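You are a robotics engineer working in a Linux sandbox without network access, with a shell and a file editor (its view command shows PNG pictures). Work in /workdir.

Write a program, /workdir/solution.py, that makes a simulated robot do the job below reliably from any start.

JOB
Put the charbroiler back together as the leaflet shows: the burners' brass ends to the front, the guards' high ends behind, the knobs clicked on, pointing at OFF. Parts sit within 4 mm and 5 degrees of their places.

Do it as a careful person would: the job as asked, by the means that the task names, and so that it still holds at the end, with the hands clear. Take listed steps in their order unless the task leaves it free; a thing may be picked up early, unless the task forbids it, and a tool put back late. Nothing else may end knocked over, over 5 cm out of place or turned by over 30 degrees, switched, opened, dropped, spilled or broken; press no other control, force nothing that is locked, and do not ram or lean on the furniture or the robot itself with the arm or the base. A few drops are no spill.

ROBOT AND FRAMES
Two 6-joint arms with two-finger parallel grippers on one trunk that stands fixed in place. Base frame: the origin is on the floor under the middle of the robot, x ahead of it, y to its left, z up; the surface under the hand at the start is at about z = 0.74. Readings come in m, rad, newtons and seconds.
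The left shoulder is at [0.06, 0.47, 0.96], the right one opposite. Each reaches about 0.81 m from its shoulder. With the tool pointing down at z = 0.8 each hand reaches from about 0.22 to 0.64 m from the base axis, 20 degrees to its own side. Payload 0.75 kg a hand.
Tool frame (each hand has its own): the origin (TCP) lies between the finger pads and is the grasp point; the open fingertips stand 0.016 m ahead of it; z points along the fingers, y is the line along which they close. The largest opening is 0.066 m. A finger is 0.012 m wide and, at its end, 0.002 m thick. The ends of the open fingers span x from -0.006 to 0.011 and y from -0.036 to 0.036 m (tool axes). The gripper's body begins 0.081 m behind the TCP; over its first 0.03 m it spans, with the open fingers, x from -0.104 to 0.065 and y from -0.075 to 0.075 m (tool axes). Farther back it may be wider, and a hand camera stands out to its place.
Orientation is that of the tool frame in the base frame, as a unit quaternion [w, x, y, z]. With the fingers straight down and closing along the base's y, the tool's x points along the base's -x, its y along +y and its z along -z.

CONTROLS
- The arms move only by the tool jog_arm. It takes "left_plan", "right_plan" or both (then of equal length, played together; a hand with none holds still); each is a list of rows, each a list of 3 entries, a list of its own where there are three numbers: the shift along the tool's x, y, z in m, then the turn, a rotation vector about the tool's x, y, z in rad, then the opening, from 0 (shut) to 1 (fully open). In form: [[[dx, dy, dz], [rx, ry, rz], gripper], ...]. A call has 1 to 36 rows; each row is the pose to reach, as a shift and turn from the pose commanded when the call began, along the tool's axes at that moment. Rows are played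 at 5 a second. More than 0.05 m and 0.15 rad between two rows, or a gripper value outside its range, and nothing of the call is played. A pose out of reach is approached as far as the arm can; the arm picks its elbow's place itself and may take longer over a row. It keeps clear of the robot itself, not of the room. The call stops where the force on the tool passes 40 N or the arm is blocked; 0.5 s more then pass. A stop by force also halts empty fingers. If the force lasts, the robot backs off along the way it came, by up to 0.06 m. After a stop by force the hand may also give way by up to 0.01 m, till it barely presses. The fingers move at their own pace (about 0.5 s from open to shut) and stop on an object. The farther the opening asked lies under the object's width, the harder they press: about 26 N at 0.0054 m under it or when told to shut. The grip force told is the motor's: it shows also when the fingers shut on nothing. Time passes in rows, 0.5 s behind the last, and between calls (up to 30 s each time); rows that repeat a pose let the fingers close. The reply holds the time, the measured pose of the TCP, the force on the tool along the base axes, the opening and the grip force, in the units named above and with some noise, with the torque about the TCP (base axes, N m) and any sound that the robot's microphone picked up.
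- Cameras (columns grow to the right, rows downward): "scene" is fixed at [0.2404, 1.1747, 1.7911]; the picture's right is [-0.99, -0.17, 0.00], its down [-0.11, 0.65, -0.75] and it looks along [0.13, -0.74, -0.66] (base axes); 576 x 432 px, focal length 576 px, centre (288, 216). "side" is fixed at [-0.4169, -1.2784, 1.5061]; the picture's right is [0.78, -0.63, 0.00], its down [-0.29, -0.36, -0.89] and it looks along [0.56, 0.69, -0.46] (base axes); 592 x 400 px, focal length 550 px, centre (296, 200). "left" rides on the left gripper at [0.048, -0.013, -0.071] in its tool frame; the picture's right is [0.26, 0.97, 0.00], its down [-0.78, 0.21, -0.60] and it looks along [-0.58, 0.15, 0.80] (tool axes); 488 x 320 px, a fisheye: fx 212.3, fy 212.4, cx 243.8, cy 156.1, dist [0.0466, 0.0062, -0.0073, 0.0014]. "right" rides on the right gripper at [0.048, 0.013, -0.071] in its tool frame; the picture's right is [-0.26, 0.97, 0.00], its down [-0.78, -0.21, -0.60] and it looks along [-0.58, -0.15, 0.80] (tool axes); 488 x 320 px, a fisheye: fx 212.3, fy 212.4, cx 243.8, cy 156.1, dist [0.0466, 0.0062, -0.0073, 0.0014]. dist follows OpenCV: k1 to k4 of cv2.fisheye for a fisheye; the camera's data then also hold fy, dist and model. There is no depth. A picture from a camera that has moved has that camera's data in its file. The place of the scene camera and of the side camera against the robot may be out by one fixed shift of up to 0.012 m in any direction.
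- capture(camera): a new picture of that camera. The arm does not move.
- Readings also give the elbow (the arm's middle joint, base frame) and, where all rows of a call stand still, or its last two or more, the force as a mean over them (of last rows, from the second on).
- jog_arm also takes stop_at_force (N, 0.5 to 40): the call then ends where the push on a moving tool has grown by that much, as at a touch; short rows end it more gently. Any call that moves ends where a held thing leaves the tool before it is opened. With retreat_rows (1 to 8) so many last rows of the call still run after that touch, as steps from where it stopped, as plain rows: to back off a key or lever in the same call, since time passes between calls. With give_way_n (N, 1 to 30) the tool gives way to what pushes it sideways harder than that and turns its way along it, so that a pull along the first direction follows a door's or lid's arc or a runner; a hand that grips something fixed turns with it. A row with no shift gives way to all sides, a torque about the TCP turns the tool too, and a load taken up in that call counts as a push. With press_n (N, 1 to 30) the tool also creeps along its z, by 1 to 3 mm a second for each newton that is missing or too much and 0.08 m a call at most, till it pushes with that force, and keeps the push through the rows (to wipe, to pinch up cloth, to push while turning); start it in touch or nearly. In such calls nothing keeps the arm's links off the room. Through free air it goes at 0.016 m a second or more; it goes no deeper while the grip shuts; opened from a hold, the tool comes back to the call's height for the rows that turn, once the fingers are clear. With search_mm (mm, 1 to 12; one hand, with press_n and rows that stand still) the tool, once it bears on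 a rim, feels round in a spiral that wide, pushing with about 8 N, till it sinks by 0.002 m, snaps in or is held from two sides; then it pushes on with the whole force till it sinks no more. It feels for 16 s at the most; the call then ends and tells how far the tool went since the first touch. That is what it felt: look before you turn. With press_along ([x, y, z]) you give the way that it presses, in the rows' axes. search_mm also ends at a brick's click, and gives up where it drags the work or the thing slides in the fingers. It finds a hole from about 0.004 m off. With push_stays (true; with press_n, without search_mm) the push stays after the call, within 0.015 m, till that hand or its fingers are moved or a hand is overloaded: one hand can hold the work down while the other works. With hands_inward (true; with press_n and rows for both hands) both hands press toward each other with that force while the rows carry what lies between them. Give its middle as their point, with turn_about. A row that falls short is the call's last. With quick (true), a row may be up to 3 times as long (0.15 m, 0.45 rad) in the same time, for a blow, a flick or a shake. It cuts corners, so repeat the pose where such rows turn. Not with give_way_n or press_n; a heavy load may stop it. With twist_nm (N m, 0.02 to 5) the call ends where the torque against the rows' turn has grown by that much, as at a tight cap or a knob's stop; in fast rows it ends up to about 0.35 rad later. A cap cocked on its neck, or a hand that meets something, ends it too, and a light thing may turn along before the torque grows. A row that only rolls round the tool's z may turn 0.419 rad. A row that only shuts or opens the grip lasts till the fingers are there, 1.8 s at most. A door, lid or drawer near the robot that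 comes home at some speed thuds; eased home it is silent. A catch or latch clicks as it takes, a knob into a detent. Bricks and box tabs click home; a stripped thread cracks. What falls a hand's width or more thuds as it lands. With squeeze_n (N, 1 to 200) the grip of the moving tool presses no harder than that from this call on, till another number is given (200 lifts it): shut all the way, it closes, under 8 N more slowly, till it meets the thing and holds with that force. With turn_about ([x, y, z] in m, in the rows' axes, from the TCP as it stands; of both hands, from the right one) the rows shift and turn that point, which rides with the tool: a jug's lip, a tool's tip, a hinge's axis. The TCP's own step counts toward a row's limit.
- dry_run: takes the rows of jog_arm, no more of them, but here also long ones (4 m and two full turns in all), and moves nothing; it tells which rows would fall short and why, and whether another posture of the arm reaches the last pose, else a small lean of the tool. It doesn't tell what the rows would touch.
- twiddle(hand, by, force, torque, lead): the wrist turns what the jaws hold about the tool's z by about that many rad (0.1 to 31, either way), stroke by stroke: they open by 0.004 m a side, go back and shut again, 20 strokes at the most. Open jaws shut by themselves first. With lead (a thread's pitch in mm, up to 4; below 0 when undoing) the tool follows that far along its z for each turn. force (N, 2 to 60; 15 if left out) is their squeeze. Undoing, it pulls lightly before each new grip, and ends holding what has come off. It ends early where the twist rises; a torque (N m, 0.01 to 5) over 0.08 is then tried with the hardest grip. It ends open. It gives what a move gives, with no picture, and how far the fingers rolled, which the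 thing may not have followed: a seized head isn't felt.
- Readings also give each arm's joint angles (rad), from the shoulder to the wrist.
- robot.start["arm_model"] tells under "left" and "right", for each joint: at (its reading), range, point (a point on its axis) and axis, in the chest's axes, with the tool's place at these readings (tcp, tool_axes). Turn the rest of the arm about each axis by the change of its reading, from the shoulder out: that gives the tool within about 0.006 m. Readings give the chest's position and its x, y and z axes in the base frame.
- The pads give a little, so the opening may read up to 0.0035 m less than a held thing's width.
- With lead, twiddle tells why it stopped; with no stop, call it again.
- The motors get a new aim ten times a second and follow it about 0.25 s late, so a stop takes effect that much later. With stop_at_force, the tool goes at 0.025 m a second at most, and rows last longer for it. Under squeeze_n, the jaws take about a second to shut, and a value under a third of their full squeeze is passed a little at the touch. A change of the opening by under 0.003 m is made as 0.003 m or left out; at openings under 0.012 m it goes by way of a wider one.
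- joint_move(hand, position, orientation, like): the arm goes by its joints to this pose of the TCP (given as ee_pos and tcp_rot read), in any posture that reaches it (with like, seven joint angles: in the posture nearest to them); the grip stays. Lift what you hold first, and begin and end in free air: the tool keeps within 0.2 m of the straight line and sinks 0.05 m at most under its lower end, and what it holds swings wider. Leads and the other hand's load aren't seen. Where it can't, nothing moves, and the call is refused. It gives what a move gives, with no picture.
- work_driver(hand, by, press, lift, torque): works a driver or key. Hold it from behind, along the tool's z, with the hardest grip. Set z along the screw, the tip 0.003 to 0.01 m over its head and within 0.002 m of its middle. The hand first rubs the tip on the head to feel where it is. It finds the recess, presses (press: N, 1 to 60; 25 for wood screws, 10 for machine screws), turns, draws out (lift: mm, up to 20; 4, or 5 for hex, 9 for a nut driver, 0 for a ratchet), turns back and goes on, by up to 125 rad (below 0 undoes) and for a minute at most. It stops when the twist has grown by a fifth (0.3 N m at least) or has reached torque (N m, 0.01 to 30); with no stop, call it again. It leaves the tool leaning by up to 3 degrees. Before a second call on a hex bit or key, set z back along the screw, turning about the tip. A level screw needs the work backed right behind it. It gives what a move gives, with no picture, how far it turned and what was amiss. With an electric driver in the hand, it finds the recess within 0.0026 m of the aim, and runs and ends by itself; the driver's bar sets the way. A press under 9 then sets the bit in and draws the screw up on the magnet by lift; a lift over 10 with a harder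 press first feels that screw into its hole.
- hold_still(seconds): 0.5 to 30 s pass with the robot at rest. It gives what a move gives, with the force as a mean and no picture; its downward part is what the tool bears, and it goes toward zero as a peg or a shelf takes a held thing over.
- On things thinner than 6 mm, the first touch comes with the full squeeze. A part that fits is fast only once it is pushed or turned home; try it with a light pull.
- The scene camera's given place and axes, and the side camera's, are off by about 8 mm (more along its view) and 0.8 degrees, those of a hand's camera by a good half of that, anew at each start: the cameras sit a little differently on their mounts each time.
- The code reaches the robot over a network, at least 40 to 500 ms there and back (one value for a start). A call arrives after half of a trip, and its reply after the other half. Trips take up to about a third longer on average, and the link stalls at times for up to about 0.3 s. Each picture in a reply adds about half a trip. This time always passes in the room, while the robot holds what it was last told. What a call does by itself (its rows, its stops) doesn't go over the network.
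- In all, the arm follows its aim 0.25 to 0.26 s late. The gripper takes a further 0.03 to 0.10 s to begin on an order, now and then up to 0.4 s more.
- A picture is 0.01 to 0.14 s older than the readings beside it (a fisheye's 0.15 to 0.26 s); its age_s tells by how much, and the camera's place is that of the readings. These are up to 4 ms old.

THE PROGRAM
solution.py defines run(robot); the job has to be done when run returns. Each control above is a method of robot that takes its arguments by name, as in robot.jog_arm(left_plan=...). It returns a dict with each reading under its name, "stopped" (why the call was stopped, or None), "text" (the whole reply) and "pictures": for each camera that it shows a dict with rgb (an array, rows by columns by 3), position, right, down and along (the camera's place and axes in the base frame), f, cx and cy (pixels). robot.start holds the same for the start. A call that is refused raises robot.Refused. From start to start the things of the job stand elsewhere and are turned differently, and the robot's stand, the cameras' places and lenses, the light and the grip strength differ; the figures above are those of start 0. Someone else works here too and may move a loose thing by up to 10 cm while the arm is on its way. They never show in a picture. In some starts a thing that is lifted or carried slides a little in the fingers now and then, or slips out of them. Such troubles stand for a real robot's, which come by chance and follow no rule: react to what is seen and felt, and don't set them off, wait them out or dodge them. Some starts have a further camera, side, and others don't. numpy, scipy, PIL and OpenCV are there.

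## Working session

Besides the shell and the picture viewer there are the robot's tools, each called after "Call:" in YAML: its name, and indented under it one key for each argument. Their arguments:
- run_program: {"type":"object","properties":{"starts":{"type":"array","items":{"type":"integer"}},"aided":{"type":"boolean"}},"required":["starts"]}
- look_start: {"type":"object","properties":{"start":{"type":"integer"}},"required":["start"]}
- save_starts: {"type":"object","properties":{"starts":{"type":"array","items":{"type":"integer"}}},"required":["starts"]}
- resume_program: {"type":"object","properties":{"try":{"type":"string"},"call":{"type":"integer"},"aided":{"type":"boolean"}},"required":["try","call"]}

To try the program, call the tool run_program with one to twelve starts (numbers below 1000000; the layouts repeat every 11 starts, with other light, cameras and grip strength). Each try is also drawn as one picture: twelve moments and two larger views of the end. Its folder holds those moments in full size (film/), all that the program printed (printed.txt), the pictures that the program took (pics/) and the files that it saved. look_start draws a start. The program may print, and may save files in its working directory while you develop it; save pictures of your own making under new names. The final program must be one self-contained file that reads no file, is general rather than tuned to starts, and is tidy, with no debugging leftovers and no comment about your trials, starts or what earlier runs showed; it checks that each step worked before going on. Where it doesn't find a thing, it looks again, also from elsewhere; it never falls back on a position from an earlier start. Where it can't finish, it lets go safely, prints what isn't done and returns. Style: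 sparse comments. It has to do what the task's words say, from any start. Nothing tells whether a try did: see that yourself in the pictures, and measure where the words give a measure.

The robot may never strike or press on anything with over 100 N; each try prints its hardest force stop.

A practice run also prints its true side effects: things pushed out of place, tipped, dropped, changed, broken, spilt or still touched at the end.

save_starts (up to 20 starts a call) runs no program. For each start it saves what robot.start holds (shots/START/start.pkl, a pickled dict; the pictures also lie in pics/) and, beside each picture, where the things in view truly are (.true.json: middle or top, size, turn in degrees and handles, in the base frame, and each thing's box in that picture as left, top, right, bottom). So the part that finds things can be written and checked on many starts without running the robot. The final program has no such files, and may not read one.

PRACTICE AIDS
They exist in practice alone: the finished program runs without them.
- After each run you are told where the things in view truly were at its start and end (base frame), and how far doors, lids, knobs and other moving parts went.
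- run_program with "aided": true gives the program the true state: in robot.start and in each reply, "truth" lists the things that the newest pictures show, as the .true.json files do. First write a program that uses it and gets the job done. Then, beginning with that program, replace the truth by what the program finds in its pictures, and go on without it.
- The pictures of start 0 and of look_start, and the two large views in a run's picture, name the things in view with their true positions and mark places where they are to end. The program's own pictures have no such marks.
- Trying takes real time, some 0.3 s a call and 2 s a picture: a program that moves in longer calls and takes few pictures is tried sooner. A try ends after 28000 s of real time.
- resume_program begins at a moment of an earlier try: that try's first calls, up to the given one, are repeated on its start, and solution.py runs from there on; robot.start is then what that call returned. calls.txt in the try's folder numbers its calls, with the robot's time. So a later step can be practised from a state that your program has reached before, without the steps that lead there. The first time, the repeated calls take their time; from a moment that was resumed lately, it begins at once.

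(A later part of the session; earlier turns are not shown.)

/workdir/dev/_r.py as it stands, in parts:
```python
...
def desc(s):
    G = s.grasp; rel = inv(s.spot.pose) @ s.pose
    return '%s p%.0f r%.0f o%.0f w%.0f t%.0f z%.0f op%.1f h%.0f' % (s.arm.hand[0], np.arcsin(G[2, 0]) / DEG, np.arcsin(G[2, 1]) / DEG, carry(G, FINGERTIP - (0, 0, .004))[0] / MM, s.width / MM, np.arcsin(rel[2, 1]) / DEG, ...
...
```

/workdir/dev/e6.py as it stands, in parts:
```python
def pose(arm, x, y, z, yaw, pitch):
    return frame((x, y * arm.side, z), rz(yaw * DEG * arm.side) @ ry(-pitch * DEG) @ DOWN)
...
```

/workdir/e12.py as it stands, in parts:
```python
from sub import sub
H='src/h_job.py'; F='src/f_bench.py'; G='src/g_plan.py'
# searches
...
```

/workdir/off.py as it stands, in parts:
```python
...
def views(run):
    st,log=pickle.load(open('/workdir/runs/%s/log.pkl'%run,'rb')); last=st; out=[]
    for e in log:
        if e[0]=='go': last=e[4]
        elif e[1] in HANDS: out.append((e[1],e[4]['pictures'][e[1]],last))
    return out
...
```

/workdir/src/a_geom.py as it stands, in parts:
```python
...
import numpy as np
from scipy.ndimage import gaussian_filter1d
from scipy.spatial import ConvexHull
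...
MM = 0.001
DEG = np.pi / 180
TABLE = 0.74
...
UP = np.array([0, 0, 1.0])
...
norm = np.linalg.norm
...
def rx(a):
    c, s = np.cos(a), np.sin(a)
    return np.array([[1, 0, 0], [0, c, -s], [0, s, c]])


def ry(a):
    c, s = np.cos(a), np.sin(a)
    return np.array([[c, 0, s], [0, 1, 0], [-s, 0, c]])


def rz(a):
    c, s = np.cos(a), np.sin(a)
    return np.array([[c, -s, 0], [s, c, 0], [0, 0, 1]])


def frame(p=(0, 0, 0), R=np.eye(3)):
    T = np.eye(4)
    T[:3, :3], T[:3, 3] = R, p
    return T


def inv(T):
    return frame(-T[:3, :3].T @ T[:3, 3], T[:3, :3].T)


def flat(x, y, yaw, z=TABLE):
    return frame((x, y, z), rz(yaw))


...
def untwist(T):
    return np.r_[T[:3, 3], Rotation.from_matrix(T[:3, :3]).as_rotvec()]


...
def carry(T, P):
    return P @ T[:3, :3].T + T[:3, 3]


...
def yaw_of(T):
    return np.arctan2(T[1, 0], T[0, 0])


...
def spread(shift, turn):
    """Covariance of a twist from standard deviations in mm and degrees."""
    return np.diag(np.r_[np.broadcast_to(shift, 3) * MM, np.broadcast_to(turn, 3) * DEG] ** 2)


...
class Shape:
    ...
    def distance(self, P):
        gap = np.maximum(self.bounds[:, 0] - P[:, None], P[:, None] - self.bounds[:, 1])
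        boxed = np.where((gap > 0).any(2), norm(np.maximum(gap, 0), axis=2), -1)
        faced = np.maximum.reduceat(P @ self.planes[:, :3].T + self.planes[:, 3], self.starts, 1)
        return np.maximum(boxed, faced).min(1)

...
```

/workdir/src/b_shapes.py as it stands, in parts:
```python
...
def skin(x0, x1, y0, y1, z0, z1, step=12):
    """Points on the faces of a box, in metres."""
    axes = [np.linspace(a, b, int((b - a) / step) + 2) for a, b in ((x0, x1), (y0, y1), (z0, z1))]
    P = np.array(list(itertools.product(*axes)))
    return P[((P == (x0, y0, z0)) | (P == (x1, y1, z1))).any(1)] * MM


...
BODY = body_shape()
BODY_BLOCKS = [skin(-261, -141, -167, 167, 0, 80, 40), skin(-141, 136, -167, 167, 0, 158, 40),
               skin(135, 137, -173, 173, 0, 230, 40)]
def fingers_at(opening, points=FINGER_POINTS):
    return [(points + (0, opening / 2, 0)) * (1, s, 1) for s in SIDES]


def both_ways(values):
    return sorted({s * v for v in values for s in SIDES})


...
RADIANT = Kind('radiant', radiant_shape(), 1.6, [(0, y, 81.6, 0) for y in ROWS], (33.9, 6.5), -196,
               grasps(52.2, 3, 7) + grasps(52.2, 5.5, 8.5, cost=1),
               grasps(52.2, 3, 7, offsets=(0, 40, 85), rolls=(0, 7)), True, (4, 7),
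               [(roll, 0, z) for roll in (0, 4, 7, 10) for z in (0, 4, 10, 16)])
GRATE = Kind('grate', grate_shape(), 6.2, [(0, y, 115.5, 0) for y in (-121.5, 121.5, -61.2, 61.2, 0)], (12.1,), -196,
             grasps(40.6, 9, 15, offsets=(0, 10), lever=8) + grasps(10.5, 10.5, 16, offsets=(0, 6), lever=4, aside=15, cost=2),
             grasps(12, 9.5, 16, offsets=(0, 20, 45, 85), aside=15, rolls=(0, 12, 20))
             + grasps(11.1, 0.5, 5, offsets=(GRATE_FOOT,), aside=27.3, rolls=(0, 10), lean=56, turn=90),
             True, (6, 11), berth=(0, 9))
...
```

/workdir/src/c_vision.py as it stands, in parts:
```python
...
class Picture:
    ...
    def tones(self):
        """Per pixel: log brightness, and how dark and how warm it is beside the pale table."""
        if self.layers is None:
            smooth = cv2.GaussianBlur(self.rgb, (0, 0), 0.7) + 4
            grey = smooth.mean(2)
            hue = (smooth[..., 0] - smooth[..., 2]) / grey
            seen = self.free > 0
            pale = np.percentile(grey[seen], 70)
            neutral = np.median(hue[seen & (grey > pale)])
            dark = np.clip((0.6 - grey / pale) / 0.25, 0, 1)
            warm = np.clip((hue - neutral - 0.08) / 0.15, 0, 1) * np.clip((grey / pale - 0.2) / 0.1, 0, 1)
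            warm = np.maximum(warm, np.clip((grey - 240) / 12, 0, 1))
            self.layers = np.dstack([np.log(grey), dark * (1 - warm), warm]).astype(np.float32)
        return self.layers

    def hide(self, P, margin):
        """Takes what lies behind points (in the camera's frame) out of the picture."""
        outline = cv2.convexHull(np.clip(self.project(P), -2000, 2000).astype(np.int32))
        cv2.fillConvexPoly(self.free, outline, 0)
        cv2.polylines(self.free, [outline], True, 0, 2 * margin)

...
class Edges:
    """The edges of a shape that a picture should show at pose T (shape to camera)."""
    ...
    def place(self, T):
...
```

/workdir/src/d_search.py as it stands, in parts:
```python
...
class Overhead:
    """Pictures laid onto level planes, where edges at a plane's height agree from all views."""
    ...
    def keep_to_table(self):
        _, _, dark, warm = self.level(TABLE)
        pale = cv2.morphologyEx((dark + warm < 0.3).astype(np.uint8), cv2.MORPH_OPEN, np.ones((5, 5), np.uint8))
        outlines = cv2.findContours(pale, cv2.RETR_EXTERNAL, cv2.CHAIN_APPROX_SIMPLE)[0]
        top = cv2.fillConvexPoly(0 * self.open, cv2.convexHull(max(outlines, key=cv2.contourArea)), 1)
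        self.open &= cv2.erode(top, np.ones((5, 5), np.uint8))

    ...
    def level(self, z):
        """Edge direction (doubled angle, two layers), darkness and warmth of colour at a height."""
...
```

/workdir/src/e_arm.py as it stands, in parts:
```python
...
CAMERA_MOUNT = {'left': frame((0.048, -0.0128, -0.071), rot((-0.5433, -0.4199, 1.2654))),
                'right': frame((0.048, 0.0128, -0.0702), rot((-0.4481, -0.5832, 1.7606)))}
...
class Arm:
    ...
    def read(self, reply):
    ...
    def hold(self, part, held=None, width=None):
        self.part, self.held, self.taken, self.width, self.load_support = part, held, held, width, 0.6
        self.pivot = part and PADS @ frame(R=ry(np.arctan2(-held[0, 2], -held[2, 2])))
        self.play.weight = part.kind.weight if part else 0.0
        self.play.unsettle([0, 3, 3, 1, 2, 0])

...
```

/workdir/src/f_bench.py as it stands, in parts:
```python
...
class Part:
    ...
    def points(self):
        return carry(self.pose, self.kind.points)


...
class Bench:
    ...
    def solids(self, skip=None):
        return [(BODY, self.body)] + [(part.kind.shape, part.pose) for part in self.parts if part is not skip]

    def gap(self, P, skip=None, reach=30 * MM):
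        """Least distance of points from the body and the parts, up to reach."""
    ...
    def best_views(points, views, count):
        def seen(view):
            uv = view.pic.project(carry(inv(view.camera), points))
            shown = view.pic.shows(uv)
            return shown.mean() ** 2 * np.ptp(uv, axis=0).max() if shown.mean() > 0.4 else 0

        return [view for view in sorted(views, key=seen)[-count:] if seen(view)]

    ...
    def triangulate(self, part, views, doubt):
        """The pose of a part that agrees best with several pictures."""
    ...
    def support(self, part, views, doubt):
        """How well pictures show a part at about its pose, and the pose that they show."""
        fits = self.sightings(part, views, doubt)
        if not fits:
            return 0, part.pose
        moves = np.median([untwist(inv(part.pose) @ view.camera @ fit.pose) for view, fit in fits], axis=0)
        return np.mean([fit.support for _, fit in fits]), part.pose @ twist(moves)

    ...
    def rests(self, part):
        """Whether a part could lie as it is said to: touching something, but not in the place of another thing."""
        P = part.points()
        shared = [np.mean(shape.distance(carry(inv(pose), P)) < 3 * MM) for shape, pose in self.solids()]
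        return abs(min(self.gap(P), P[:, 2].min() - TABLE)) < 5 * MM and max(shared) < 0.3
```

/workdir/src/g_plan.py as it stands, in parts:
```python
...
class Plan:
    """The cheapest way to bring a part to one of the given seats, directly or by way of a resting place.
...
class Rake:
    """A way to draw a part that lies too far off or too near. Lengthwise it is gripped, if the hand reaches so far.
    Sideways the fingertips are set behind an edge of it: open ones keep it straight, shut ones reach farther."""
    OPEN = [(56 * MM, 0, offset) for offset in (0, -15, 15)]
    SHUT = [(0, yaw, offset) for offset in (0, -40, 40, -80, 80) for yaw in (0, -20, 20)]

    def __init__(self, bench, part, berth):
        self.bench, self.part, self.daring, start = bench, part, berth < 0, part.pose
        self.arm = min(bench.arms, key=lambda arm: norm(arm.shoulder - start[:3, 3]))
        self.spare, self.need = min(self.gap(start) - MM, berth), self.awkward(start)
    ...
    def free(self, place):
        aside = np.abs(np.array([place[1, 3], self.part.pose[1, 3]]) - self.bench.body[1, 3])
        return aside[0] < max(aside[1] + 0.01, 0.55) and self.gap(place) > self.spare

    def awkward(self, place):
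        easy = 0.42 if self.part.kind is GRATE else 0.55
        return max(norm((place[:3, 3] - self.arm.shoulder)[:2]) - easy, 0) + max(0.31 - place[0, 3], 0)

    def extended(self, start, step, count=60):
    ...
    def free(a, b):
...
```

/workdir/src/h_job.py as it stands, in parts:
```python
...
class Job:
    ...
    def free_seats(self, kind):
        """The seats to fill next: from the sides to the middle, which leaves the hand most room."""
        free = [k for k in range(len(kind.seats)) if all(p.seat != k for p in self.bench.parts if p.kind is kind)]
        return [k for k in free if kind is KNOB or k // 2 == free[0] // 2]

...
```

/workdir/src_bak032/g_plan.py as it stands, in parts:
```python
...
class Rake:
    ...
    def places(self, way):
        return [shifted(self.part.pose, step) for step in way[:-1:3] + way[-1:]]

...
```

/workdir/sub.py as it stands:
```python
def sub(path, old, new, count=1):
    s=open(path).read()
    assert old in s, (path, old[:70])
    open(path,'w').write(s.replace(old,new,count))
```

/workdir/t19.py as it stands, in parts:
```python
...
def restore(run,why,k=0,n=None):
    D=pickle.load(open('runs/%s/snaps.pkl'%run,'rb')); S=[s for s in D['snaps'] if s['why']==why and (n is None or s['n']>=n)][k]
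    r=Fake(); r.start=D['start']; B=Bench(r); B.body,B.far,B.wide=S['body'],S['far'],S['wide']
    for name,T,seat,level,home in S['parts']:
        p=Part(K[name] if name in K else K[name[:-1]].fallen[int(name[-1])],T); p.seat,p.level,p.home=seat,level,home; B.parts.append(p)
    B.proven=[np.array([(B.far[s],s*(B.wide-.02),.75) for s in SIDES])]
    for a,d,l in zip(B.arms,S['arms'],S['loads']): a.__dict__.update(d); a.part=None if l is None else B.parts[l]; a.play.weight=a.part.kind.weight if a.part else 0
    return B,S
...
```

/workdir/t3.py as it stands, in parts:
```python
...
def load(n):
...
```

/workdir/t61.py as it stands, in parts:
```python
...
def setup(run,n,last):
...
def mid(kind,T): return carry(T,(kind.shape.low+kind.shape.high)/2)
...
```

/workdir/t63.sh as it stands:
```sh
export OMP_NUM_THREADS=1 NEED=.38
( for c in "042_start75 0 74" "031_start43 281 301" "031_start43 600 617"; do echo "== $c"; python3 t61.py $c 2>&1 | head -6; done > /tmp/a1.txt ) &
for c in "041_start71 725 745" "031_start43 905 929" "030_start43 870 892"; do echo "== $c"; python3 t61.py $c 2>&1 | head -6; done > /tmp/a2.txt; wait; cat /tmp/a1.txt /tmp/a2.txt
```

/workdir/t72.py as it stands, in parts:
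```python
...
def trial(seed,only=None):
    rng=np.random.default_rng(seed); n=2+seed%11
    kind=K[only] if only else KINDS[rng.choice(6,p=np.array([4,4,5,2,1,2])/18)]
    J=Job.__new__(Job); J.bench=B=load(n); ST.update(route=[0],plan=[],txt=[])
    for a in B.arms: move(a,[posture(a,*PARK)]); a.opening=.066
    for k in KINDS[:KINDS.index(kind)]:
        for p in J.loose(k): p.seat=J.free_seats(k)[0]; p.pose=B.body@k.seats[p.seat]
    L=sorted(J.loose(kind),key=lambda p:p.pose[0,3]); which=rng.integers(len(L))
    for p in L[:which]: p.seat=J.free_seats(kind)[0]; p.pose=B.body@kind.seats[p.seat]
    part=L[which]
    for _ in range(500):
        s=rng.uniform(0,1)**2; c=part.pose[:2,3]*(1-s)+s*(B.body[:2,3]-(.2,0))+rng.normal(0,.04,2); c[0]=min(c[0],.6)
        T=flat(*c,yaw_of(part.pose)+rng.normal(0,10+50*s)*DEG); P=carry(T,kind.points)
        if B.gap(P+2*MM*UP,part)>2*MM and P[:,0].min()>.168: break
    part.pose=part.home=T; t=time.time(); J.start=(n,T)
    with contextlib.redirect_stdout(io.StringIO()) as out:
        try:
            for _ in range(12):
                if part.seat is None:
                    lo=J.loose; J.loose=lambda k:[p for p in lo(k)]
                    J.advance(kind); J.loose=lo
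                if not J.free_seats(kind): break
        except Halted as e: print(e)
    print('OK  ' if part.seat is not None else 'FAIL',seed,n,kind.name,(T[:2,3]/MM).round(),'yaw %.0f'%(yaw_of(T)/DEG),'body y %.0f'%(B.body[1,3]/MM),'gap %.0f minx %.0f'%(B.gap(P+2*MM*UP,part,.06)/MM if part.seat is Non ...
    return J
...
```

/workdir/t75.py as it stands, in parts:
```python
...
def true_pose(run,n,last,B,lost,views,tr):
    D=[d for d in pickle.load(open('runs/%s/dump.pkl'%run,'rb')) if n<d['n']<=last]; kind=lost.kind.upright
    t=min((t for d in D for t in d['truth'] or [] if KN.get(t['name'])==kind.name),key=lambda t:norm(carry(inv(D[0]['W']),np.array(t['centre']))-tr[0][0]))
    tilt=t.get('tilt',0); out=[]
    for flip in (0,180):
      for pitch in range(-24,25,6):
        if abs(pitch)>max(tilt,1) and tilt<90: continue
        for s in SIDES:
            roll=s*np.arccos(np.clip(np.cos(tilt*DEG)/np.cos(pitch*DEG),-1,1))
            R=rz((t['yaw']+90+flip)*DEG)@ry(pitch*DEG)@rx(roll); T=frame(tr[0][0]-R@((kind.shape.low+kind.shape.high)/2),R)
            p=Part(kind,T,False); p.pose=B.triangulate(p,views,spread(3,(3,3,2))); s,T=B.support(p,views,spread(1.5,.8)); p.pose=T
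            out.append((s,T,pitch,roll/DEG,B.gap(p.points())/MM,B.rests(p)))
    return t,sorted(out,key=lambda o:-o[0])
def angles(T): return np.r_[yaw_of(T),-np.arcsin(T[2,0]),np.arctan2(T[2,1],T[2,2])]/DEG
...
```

View /workdir/view/b.png

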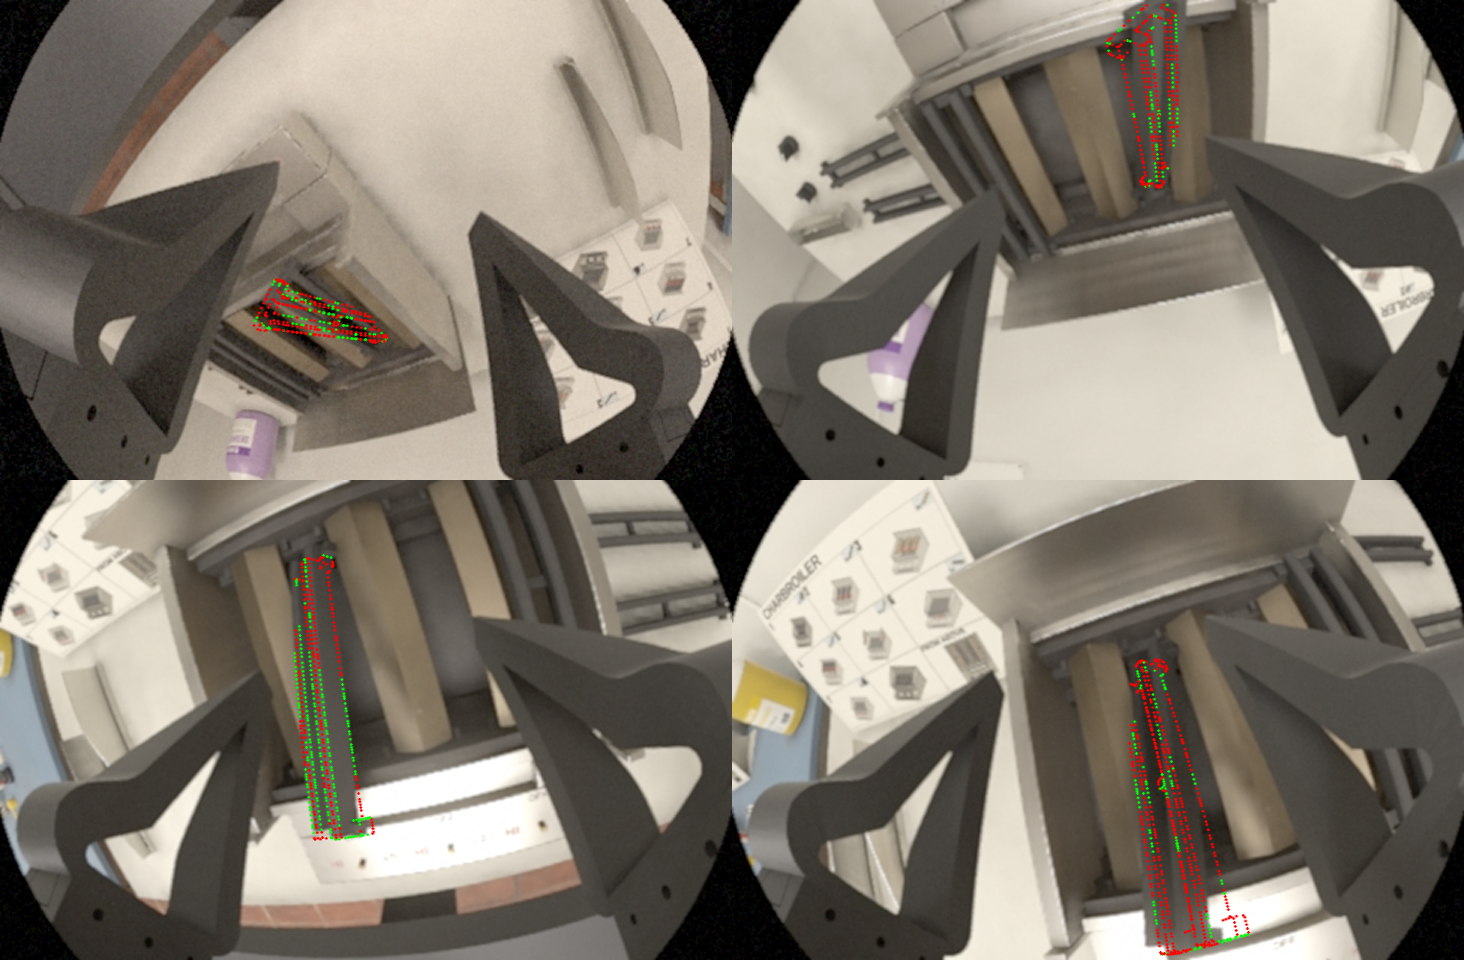

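```bash
cd /workdir && python3 - <<'E'
s=open('t75.py').read()
a=s.index("    for flip in"); b=s.index("    return t,sorted")
s=s[:a]+'''    size=kind.shape.high-kind.shape.low; H=t['foot_top_z'][1]-t['foot_top_z'][0]
    P=np.arange(0,min(tilt,180-tilt)+.1,.5)*DEG; Rr=np.arccos(np.clip(np.cos(tilt*DEG)/np.cos(P),-1,1))
    k=np.abs(size[0]*np.sin(P)+np.cos(P)*(size[1]*np.sin(Rr)+size[2]*np.abs(np.cos(Rr)))-H).argmin()
    for flip in (0,180)[:3-len(kind.turns)]:
      for pitch in (-P[k],P[k]):
        for roll in (-Rr[k],Rr[k]):
            R=ry(pitch)@rx(roll); R=rz((t['yaw']+180+flip)*DEG-np.arctan2(R[1,1],R[0,1]))@R; T=frame(tr[0][0]-R@((kind.shape.low+kind.shape.high)/2),R)
            p=Part(kind,T,False); p.pose=B.triangulate(p,views,spread(2,(2,1,1))); s,T=B.support(p,views,spread(1.5,.8)); p.pose=T
            out.append((s,T,round(pitch/DEG),round(roll/DEG),round(B.gap(p.points())/MM,1),bool(B.rests(p))))
'''+s[b:]
open('t75.py','w').write(s)
E
python3 t75.py 049_start106 538 559; cp view/a.png view/b.png; python3 t75.py 048_start90 494 515; python3 -c "
import cv2,numpy as np
a,b=cv2.imread('view/b.png'),cv2.imread('view/a.png'); cv2.imwrite('view/b.png',np.vstack([a[-480:],b[-480:]]))"
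```

```text
{'name': 'cast iron grate', 'centre': [0.541, -0.055, 0.863], 'size': [0.058, 0.244, 0.024], 'yaw': -84.0, 'tilt': 44, 'foot_top_z': [0.802, 0.924]}
0.47 [541.  -55.5 862.8] [ -7.8  15.9 -41.2] (16, -41, np.float64(0.1), True)
0.24 [539.8 -55.1 864.5] [ -8.7 -15.7  43. ] (-16, 41, np.float64(-5.5), False)
0.22 [541.1 -56.3 862.2] [19.7 17.2 41.3] (16, 41, np.float64(-11.0), False)
0.19 [541.3 -55.9 864.1] [ 19.8 -16.8 -41. ] (-16, -41, np.float64(-5.6), False)
[(555, 326, np.float64(0.4)), (557, 369, np.float64(0.49)), (543, 520, np.float64(0.57)), (545, 556, np.float64(0.47))]
{'name': 'cast iron grate', 'centre': [0.542, 0.01, 0.847], 'size': [0.058, 0.244, 0.024], 'yaw': 133.0, 'tilt': 49, 'foot_top_z': [0.77, 0.923]}
0.52 [542.9   6.  847.2] [-159.4  -24.2   43.9] (-24, 44, np.float64(0.8), True)
0.22 [544.6   5.3 846.6] [-159.2   24.2  -43.6] (24, -44, np.float64(-10.6), False)
0.19 [543.3   5.8 846.7] [-115.9   23.9   43.8] (24, 44, np.float64(-10.4), False)
0.19 [543.8   4.5 848. ] [-115.5  -24.1  -44.1] (-24, -44, np.float64(-10.2), False)
[(505, 386, np.float64(0.56)), (507, 558, np.float64(0.53)), (501, 498, np.float64(0.47)), (499, 498, np.float64(0.49))]
```

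View /workdir/view/b.png

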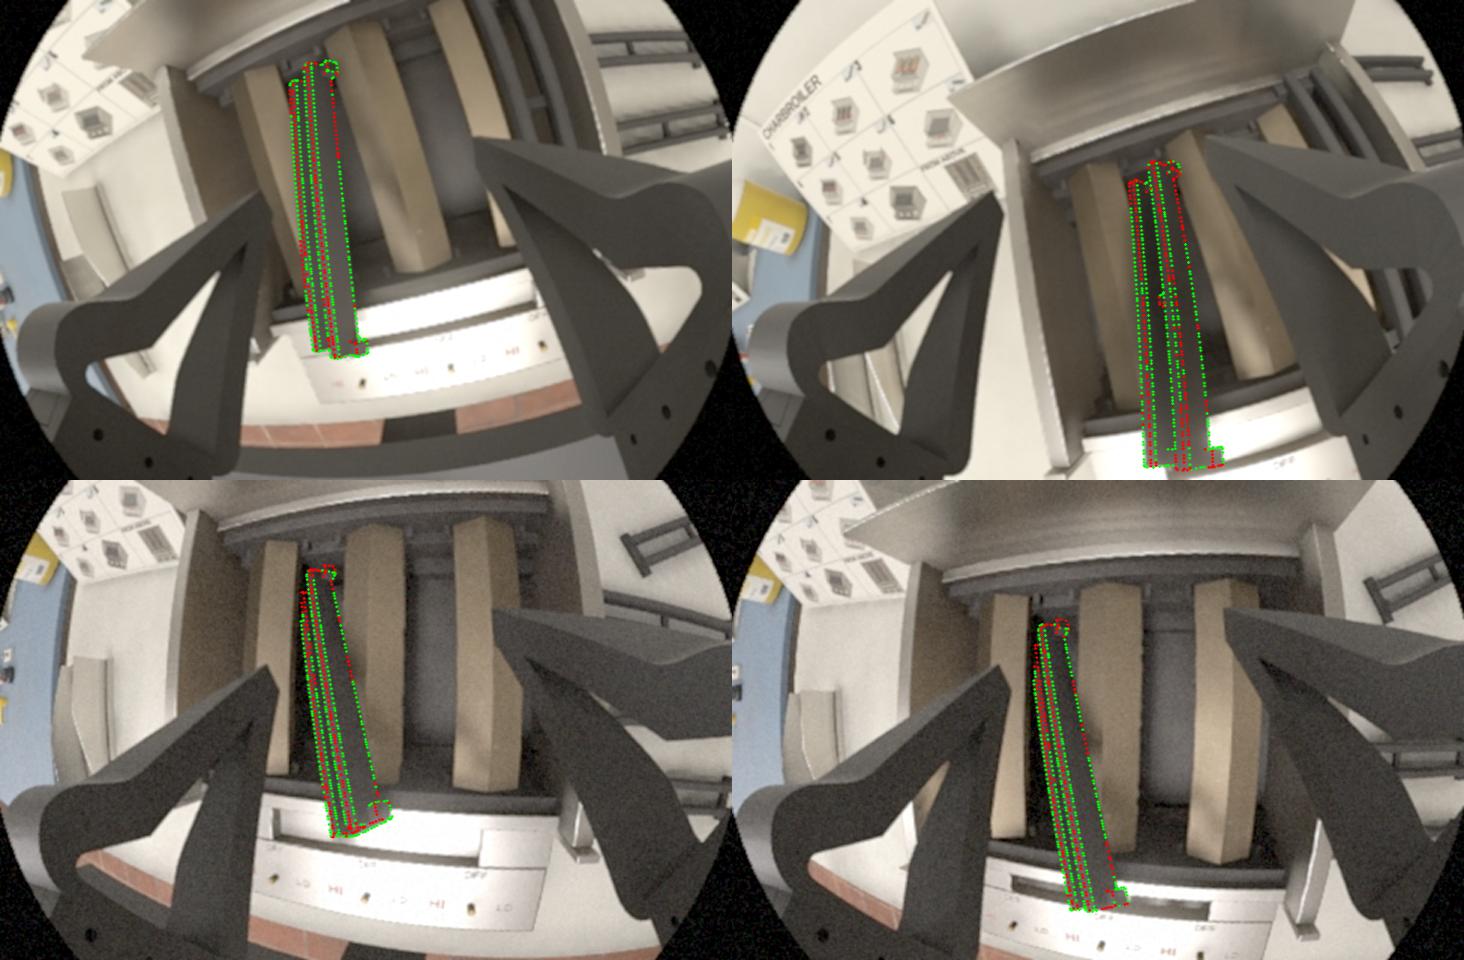

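```bash
cd /workdir && ls runs/049_start109/pics | head -8; python3 - <<'E'
from sub import sub
sub('src/c_vision.py',"""            seen = self.free > 0
            pale = np.percentile(grey[seen], 70)
            neutral = np.median(hue[seen & (grey > pale)])
            dark = np.clip((0.6 - grey / pale) / 0.25, 0, 1)
            warm = np.clip((hue - neutral - 0.08) / 0.15, 0, 1) * np.clip((grey / pale - 0.2) / 0.1, 0, 1)
            warm = np.maximum(warm, np.clip((grey - 240) / 12, 0, 1))
""","""            pale, unclipped = np.percentile(grey[self.free > 0], 70), (self.free > 0) & (smooth.max(2) < 250)
            neutral = np.median(hue[unclipped & (grey >= np.percentile(grey[unclipped], 70))])
            dark = np.clip((0.6 - grey / pale) / 0.25, 0, 1)
            coloured = np.clip(np.minimum((grey / pale - 0.2) / 0.1, (250 - smooth.min(2)) / 15), 0, 1)
            glare = np.clip((grey - max(240, 1.15 * pale)) / 12, 0, 1)
            warm = np.maximum(np.clip((hue - neutral - 0.08) / 0.15, 0, 1) * coloured, glare)
""")
E
cat > t76.py <<'E'
# table mask over logged surveys: how far the true parts lie inside it
exec(open('off.py').read())
import sys,os
if len(sys.argv)>1: exec(open('src_bak049/c_vision.py').read())
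out=[]
for run in sorted(glob.glob('runs/04[489]_start*')):
    D=pickle.load(open(run+'/snaps.pkl','rb')); S=D['snaps'][0]; views=[]
    for f in [f for f in sorted(glob.glob(run+'/pics/*.json')) if 'true' not in f and ('left' in f or 'right' in f) and 0<int(os.path.basename(f).split('_')[0])][:20]:
        d=json.load(open(f)); d['rgb']=cv2.imread(f[:-4]+'png')[...,::-1]; pic=Picture(d); hand='left' if 'left' in f else 'right'
        for P in fingers_at(.066): pic.hide(carry(inv(CAMERA_MOUNT[hand]),P),6)
        for P in BODY_BLOCKS: pic.hide(carry(inv(pic.pose)@S['body'],P),2)
        views.append((pic,pic.pose))
    o=Overhead(views,(.12,.92),(-.92,.88),5*MM); o.keep_to_table(); l=o.level(TABLE)
    y=S['body'][1,3]; m=(o.grid[...,0]>.22)&(o.grid[...,0]<.8)&(abs(o.grid[...,1]-y)<.66)&(abs(o.grid[...,1]-y)>.2)
    out.append('%s %.2f/%.2f'%(run[14:],o.open[m].mean(),np.percentile(l[3][m],60)))
print(' | '.join(out))
E
python3 t76.py old & python3 t76.py > o1.txt; wait; cat o1.txt; python3 t74.py 049_start109 720 787 2>&1 | tail -1
```

```text
000_left.json
000_left.png
000_right.json
000_right.png
000_scene.json
000_scene.png
000_side.json
000_side.png
77 1.00/0.00 | 78 1.00/0.00 | 79 1.00/0.06 | 80 1.00/0.00 | 81 1.00/0.00 | 82 1.00/0.01 | 83 1.00/0.00 | 84 1.00/0.00 | 85 1.00/0.01 | 86 1.00/0.01 | 87 1.00/0.01 | 88 1.00/0.00 | 89 1.00/0.01 | 90 1.00/0.00 | 91 0.50/0.27 | 92 1.00/0.00 | 93 1.00/0.00 | 94 1.00/0.00 | 95 1.00/0.00 | 96 1.00/0.00 | 97 1.00/0.01 | 98 1.00/0.00 | 100 1.00/0.00 | 101 0.62/0.09 | 102 1.00/0.00 | 103 1.00/0.00 | 104 1.00/0.00 | 105 0.51/0.01 | 106 1.00/0.00 | 107 1.00/0.02 | 108 1.00/0.00 | 109 0.59/0.28 | 99 1.00/0.02
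77 1.00/0.00 | 78 1.00/0.00 | 79 1.00/0.01 | 80 1.00/0.00 | 81 1.00/0.00 | 82 1.00/0.01 | 83 1.00/0.00 | 84 1.00/0.00 | 85 1.00/0.00 | 86 1.00/0.01 | 87 1.00/0.01 | 88 1.00/0.00 | 89 1.00/0.01 | 90 1.00/0.00 | 91 1.00/0.00 | 92 1.00/0.00 | 93 1.00/0.00 | 94 1.00/0.00 | 95 1.00/0.00 | 96 1.00/0.00 | 97 1.00/0.00 | 98 1.00/0.00 | 100 1.00/0.00 | 101 1.00/0.00 | 102 1.00/0.00 | 103 1.00/0.00 | 104 1.00/0.00 | 105 0.51/0.01 | 106 1.00/0.00 | 107 1.00/0.01 | 108 1.00/0.00 | 109 1.00/0.10 | 99 1.00/0.02
[('guard', array([0.5 , 0.58]))]
```

```bash
cd /workdir && python3 - <<'E'
from sub import sub
sub('src/d_search.py',"""        top = cv2.fillConvexPoly(0 * self.open, cv2.convexHull(max(outlines, key=cv2.contourArea)), 1)
""","""        large = [outline for outline in outlines if cv2.contourArea(outline) > max(map(cv2.contourArea, outlines)) / 4]
        top = cv2.fillConvexPoly(0 * self.open, cv2.convexHull(np.vstack(large)), 1)
""")
sub('src/g_plan.py',"""        easy = 0.42 if self.part.kind is GRATE else 0.55
        return max(norm((place[:3, 3] - self.arm.shoulder)[:2]) - easy, 0) + max(0.31 - place[0, 3], 0)
""","""        far = norm((place[:3, 3] - self.arm.shoulder)[:2]) - (0.42 if self.part.kind is GRATE else 0.55)
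        cramped = 0.09 - BODY.distance(carry(inv(self.bench.body), place[None, :3, 3] + 0.11 * UP))[0]
        return max(far, 0) + max(0.31 - place[0, 3], 0) + max(cramped, 0)
""")
sub('src/g_plan.py','''"""A way to draw a part that lies too far off or too near.''','''"""A way to draw a part that lies too far off, too near, or close by the firebox.''')
s=open('t72.py').read()
s=s.replace("""        T=flat(*c,yaw_of(part.pose)+rng.normal(0,10+50*s)*DEG); P=carry(T,kind.points)
""","""        T=flat(*c,yaw_of(part.pose)+rng.normal(0,10+50*s)*DEG)
        if os.environ.get('WALL'): T=flat(B.body[0,3]+rng.uniform(-.2,.08),B.body[1,3]+np.sign(part.pose[1,3])*rng.uniform(.18,.25),rng.normal(0,15)*DEG+rng.integers(2)*np.pi)
        P=carry(T,kind.points)
""")
open('t72.py','w').write(s)
E
export OMP_NUM_THREADS=1; (python3 t76.py | tr '|' '\n' | grep -v ' 1.00/'; WALL=1 timeout 200 python3 t72.py 0 14 > o1.txt) & WALL=1 timeout 220 python3 t72.py 14 30 > o2.txt; wait; cat o1.txt o2.txt | cut -c1-190; sed -n '/^def way_out/,/^$/p' src/e_arm.py
```

```text
OK   0 2 grate [ 352. -261.] yaw -11 body y -30 gap -1 minx 227 gr2 0s 
OK   1 3 grate [ 547. -227.] yaw -175 body y -18 gap -1 minx 423 grinf <180T20> gr5R gr2 1s 
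OK   2 4 radiant [451. 187.] yaw -167 body y -58 gap -1 minx 337 ra5R ra1 2s 
OK   3 5 burner [331. 215.] yaw -0 body y 25 gap -1 minx 231 bu2 bu13R bu7 31s 
OK   4 6 knob [ 543. -213.] yaw 156 body y -21 gap -1 minx 525 kn7R kn0 2s 
OK   5 7 guard [647. 124.] yaw -26 body y -119 gap -1 minx 522 gu5 gu6R gu1 1s 
OK   6 8 grate [ 393. -209.] yaw -10 body y 22 gap -1 minx 268 gr5R gr2 1s 
OK   7 9 grate [ 331. -237.] yaw 173 body y 0 gap -1 minx 207 gr5R gr1 1s 
OK   8 10 radiant [375. 207.] yaw 9 body y -30 gap -1 minx 261 ra3 3s 
OK   9 11 trough [ 589. -376.] yaw 4 body y -136 gap -1 minx 488 tr1 0s 
OK   10 12 knob [ 508. -306.] yaw 7 body y -67 gap -1 minx 489 kn0 kn0 kn2 1s 
OK   11 2 burner [531. 164.] yaw -3 body y -30 gap -1 minx 431 buinf <90T35> bu13 56s 
OK   12 3 radiant [580. 226.] yaw -2 body y -18 gap -1 minx 469 ra5R ra2 1s 
OK   13 4 trough [ 633. -281.] yaw -180 body y -58 gap -1 minx 533 tr1 0s 
OK   14 5 guard [532. 256.] yaw 15 body y 25 gap -1 minx 400 gu1 0s 
OK   15 6 grate [ 388. -257.] yaw 1 body y -21 gap -1 minx 265 gr7R gr2 1s 
OK   16 7 grate [ 619. -359.] yaw 8 body y -119 gap -1 minx 494 grinf <30T0> grinf <210T0> gr3 0s 
OK   17 8 trough [ 656. -216.] yaw -171 body y 22 gap -1 minx 554 tr2 0s 
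OK   18 9 radiant [401. 227.] yaw -175 body y 0 gap -1 minx 288 ra5 4s 
OK   19 10 radiant [492. 200.] yaw -168 body y -30 gap -1 minx 378 ra5 2s 
OK   20 11 radiant [360. 113.] yaw -15 body y -136 gap -1 minx 246 ra5R ra1 3s 
OK   21 12 guard [374. 172.] yaw -165 body y -67 gap -1 minx 242 gu3 gu4R gu1 1s 
def way_out(tool):
    """The steepest way that keeps the fingers on their own sides of a part; level, if one finger is under it."""
    return unit(UP - tool[:3, 1] * tool[2, 1] if abs(tool[2, 1]) < 0.9 else tool[:3, 2] * (-1, -1, 0))
```

```bash
cd /workdir && export OMP_NUM_THREADS=1; (for s in 22 23 24 25 26 27 28 29; do WALL=1 timeout 100 python3 t72.py $s $((s+1)) || echo timeout $s; done > o2.txt 2>&1 &) ; cat > t77.py <<'E'
exec(open('t19.py').read().split("if __name__=='__main__':")[0])
np.set_printoptions(precision=1,suppress=True,linewidth=200)
B,S=restore('049_start108','advance',0,511); p=next(p for p in B.parts if p.kind is RADIANT and p.seat is None)
for berth in (13,3,-3):
    t=time.time(); r=Rake(B,p,berth*MM); print(berth,r.need,r.tools and (r.places[-1][:2,3]/MM,r.opening,r.gripping,[round(np.arccos(-T[2,2])/DEG) for T in r.tools]),'%.1f'%(time.time()-t))
for n,run in ((538,'049_start106'),(494,'048_start90')):
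    B,S=restore(run,'trouble',0,n); p=B.parts[S['lost']]; [a.hold(None) for a in B.arms]; p.pose=pickle.load(open('view/true_%s_%d.pkl'%(run,n),'rb')); p.level=False
    J=Job.__new__(Job); J.bench=B
    for tilts in ((6,11),(6,11,17,24),(6,11,17,24,30)):
      GRATE.tilts=np.array(both_ways((0,)+tilts))*DEG
      for slack in (0,3):
        t=time.time(); P=Plan(B,p,J.free_seats(GRATE),slack*MM); print(run,tilts,slack,'%.1f %.1fs'%(P.cost,time.time()-t),[desc(s) for s in P.steps])
E
python3 t77.py
```

```text
13 0.03762084233998869 (array([498.4, 292.6]), 0.056, False, [33, 15, 9]) 0.2
3 0.03762084233998869 (array([498.4, 292.6]), 0.056, False, [33, 15, 9]) 0.2
-3 0.03762084233998869 (array([498.4, 292.6]), 0.066, True, [40, 40, 40]) 0.1
049_start106 (6, 11) 0 inf 0.1s []
049_start106 (6, 11) 3 26.9 0.4s ['l b0.56 p-40 r0 o-7 t11 y3 z0 op3.5 h50', 'l b0.47 p-40 r0 o-7 t0 y0 z0 op5.0 h50', 'r b1.82 p40 r0 o1 t0 y0 z0 op5.0 h50', 'r b0.45 p40 r0 o1 t0 y0 z0 op5.0 h26']
049_start106 (6, 11, 17, 24) 0 inf 0.0s []
049_start106 (6, 11, 17, 24) 3 26.9 0.4s ['l b0.56 p-40 r0 o-7 t11 y3 z0 op3.5 h50', 'l b0.47 p-40 r0 o-7 t0 y0 z0 op5.0 h50', 'r b1.82 p40 r0 o1 t0 y0 z0 op5.0 h50', 'r b0.45 p40 r0 o1 t0 y0 z0 op5.0 h26']
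049_start106 (6, 11, 17, 24, 30) 0 inf 0.0s []
049_start106 (6, 11, 17, 24, 30) 3 26.9 0.4s ['l b0.56 p-40 r0 o-7 t11 y3 z0 op3.5 h50', 'l b0.47 p-40 r0 o-7 t0 y0 z0 op5.0 h50', 'r b1.82 p40 r0 o1 t0 y0 z0 op5.0 h50', 'r b0.45 p40 r0 o1 t0 y0 z0 op5.0 h26']
048_start90 (6, 11) 0 4.4 0.2s ['l b0.89 p32 r0 o0 t0 y0 z0 op5.0 h62', 'l b0.80 p32 r0 o0 t0 y0 z0 op5.0 h26']
048_start90 (6, 11) 3 4.4 0.2s ['l b0.89 p32 r0 o0 t0 y0 z0 op5.0 h50', 'l b0.80 p32 r0 o0 t0 y0 z0 op5.0 h26']
048_start90 (6, 11, 17, 24) 0 4.4 0.2s ['l b0.89 p32 r0 o0 t0 y0 z0 op5.0 h62', 'l b0.80 p32 r0 o0 t0 y0 z0 op5.0 h26']
048_start90 (6, 11, 17, 24) 3 4.4 0.2s ['l b0.89 p32 r0 o0 t0 y0 z0 op5.0 h50', 'l b0.80 p32 r0 o0 t0 y0 z0 op5.0 h26']
048_start90 (6, 11, 17, 24, 30) 0 4.4 0.2s ['l b0.89 p32 r0 o0 t0 y0 z0 op5.0 h62', 'l b0.80 p32 r0 o0 t0 y0 z0 op5.0 h26']
048_start90 (6, 11, 17, 24, 30) 3 4.4 0.2s ['l b0.89 p32 r0 o0 t0 y0 z0 op5.0 h50', 'l b0.80 p32 r0 o0 t0 y0 z0 op5.0 h26']
```

```bash
cd /workdir && cat o2.txt | cut -c1-170; cat >> src/d_search.py <<'E'


class Tangle:
    """The edges around a place that known things do not explain, by height and direction. A tumbled part shows in them."""

    def __init__(self, views, solids, middle):
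        pics = [(copy.deepcopy(pic), camera) for pic, camera in views]
        for pic, camera in pics:
            things = [(shape, inv(camera) @ pose) for shape, pose in solids]
            known = [Edges(pic, *thing, things[:k] + things[k + 1:], spacing=2).uv for k, thing in enumerate(things)]
            for u, v in np.rint(np.vstack(known)).astype(int):
                pic.free[v, u] = 0
        overhead = Overhead(pics, middle[0] + (-0.24, 0.24), middle[1] + (-0.24, 0.24), 2.5 * MM)
        self.cell, self.middle = np.array([2.5, 2.5, 3.75]) * MM, np.r_[middle[:2], TABLE + 0.085]
        heights = (TABLE // self.cell[2] + np.arange(-1, 58)) * self.cell[2]
        self.field = np.stack([overhead.level(z)[:2] for z in heights], -1)
        self.origin = np.array([overhead.x[0], overhead.y[0], heights[0]])

    def scores(self, field, shape, pick, poses):
        """How well edges agree with those that a shape shows from above. A pose is its middle, yaw, pitch and roll."""
        R = Rotation.from_euler('ZYX', poses[:, 3:]).as_matrix().astype(np.float32)
        one, two = (R[:, 2] @ n[pick].T > 0 for n in (shape.n1, shape.n2))
        shown = np.where(shape.kind[pick] == shape.ROUND, one != two, one | two)
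        P = R @ (shape.P[pick] - (shape.low + shape.high) / 2).T.astype(np.float32) + (poses[:, :3, None] - self.origin[:, None])
        cells = np.ravel_multi_index(np.moveaxis((P / self.cell[:, None] + 0.5).astype(int), 1, 0), field.shape[1:], 'clip')
        x, y = np.moveaxis(R[:, :2] @ shape.T[pick].T.astype(np.float32), 1, 0)
        return (((y * y - x * x) * field[0].flat[cells] - 2 * x * y * field[1].flat[cells]) * shown).sum(1) / (shown.sum(1) + 5)

    def find(self, shape, count):
        """The likeliest poses of a shape, bred from random ones while the edges are made ever sharper."""
        rng, half = np.random.default_rng(0), (shape.high - shape.low) / 2
        share = (shape.kind != shape.MARK) / np.sqrt(8 + np.bincount(shape.edge)[shape.edge])
        pick, levers = rng.choice(len(share), 240, p=share / share.sum()), np.r_[1, 1, 1, half[0], half[0], half[1:].max()]
        poses = rng.uniform(-1, 1, (120000, 6)) * (0.15, 0.15, 0.075, np.pi, 35 * DEG, np.pi) + np.r_[self.middle, 0, 0, 0]
        for blur, points, keep in ((8, 40, 400), (5.5, 80, 300), (4, 160, 150), (2.5, 240, 80), (1.5, 240, 50), (1, 240, count)):
            field = gaussian_filter(self.field, np.r_[0, blur * MM / self.cell], truncate=2.5)
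            score = np.concatenate([self.scores(field, shape, pick[:points], some) for some in np.array_split(poses, 30)])
            poses, best = poses[np.argsort(-score)[:30 * keep]], []
            while len(poses) and len(best) < keep:
                best.append(poses[0])
                poses = poses[norm((poses - best[-1]) * levers, axis=1) > (6 + 2 * blur) * MM]
            poses = np.array(best * 100)
            step = rng.standard_normal(poses.shape) * blur * MM / levers
            along = np.c_[np.cos(poses[:, 3]), np.sin(poses[:, 3]), -np.tan(poses[:, 4])] * step[:, :1] * 3
            poses[len(best):] += (np.c_[along, 0 * along] + rng.standard_normal(poses.shape) * 0.8 * blur * MM / levers)[len(best):]
        return [frame(p[:3], Rotation.from_euler('ZYX', p[3:]).as_matrix()) @ frame(-shape.low - half) for p in best]
E
sed -i 's/from scipy.ndimage import gaussian_filter1d/from scipy.ndimage import gaussian_filter, gaussian_filter1d/' src/a_geom.py
cat > t78.py <<'E'
exec(open('t75.py').read().split("if __name__=='__main__':\n    run")[0])
CASES={'106':('049_start106',538,559),'90':('048_start90',494,515),'108a':('049_start108',244,261),'108b':('049_start108',325,342),'94':('048_start94',253,266),'75':('042_start75',172,193)}
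def case(name):
    run,n,last=CASES[name]; B,lost,views,tr=setup(run,n,last); f='view/true_%s_%d.pkl'%(run,n)
    if not os.path.exists(f):
        t,out=true_pose(run,n,last,B,lost,views,tr); print(t,[(round(o[0],2),o[2:]) for o in out[:3]]); pickle.dump(out[0][1],open(f,'wb'))
    return B,lost,views,pickle.load(open(f,'rb'))
def off(kind,T,true):
    d=min((untwist(inv(frame(mid(kind,np.eye(4))))@inv(true@u)@T@frame(mid(kind,np.eye(4)))) for u in kind.turns),key=lambda d:norm(d[4:])+.2*abs(d[3]))
    return np.r_[d[:3]/MM,d[3:]/DEG].round()
if __name__=='__main__':
  for name in sys.argv[1:]:
    B,lost,views,true=case(name); kind=lost.kind; near=lost.pose[:3,3]; print('==',name,mid(kind,true)/MM,angles(true))
    t=time.time(); V=B.best_views(near+skin(-90,90,-90,90,0,0,30),views,5); G=Tangle([(v.pic,v.camera) for v in V],B.solids(),near); t1=time.time()
    F=G.find(kind.shape,30); t2=time.time(); print('%.1f %.1f'%(t1-t,t2-t1))
    sh=kind.shape; pick=np.flatnonzero(sh.kind!=sh.MARK)[::3]
    sc=lambda T:G.scores(G.field,sh,pick,np.r_[mid(kind,T),angles(T)*DEG][None])[0]
    print('true score %.2f'%sc(true))
    for k,T in enumerate(F):
        d=off(kind,T,true)
        if k<3 or norm(d[1:3])<12 and norm(d[4:])<8: print(k,'%.2f'%sc(T),d,'gap %.0f'%(B.gap(carry(T,kind.points))/MM))
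E
export OMP_NUM_THREADS=1; timeout 200 python3 t78.py 106 90
```

```text
== 106 [541.  -55.5 862.8] [ -7.8  15.9 -41.2]
2.9 4.3
true score 0.39
0 0.38 [ 19.  24. -12. -43.  -8. -15.] gap -5
1 0.38 [  -4.  -12.    1. -144.   12.    7.] gap -5
2 0.38 [  1.  13.  -4. -40.  -6. -17.] gap -12
12 0.38 [  -9.   -8.    4. -149.    5.    5.] gap -6
24 0.35 [ -5.   6.   6. -52.   1.  -4.] gap -2
27 0.37 [   6.   -7.    5. -143.    2.    4.] gap -6
== 90 [542.9   6.  847.2] [-159.4  -24.2   43.9]
2.9 4.0
true score 0.30
0 0.30 [  12.  -27.   -1. -154.   33.    8.] gap -6
1 0.31 [ -30.  -12.    4. -156.   29.    6.] gap -8
2 0.31 [  -2.   -6.  -13. -149.   13.    4.] gap -12
13 0.31 [  -1.    2.   -9. -156.    7.    2.] gap -10
21 0.32 [  1.  -8.  -6. -31.  -0.  -2.] gap -8
25 0.31 [ 10.  -4.  -8. -36.  -0.  -2.] gap -9
```

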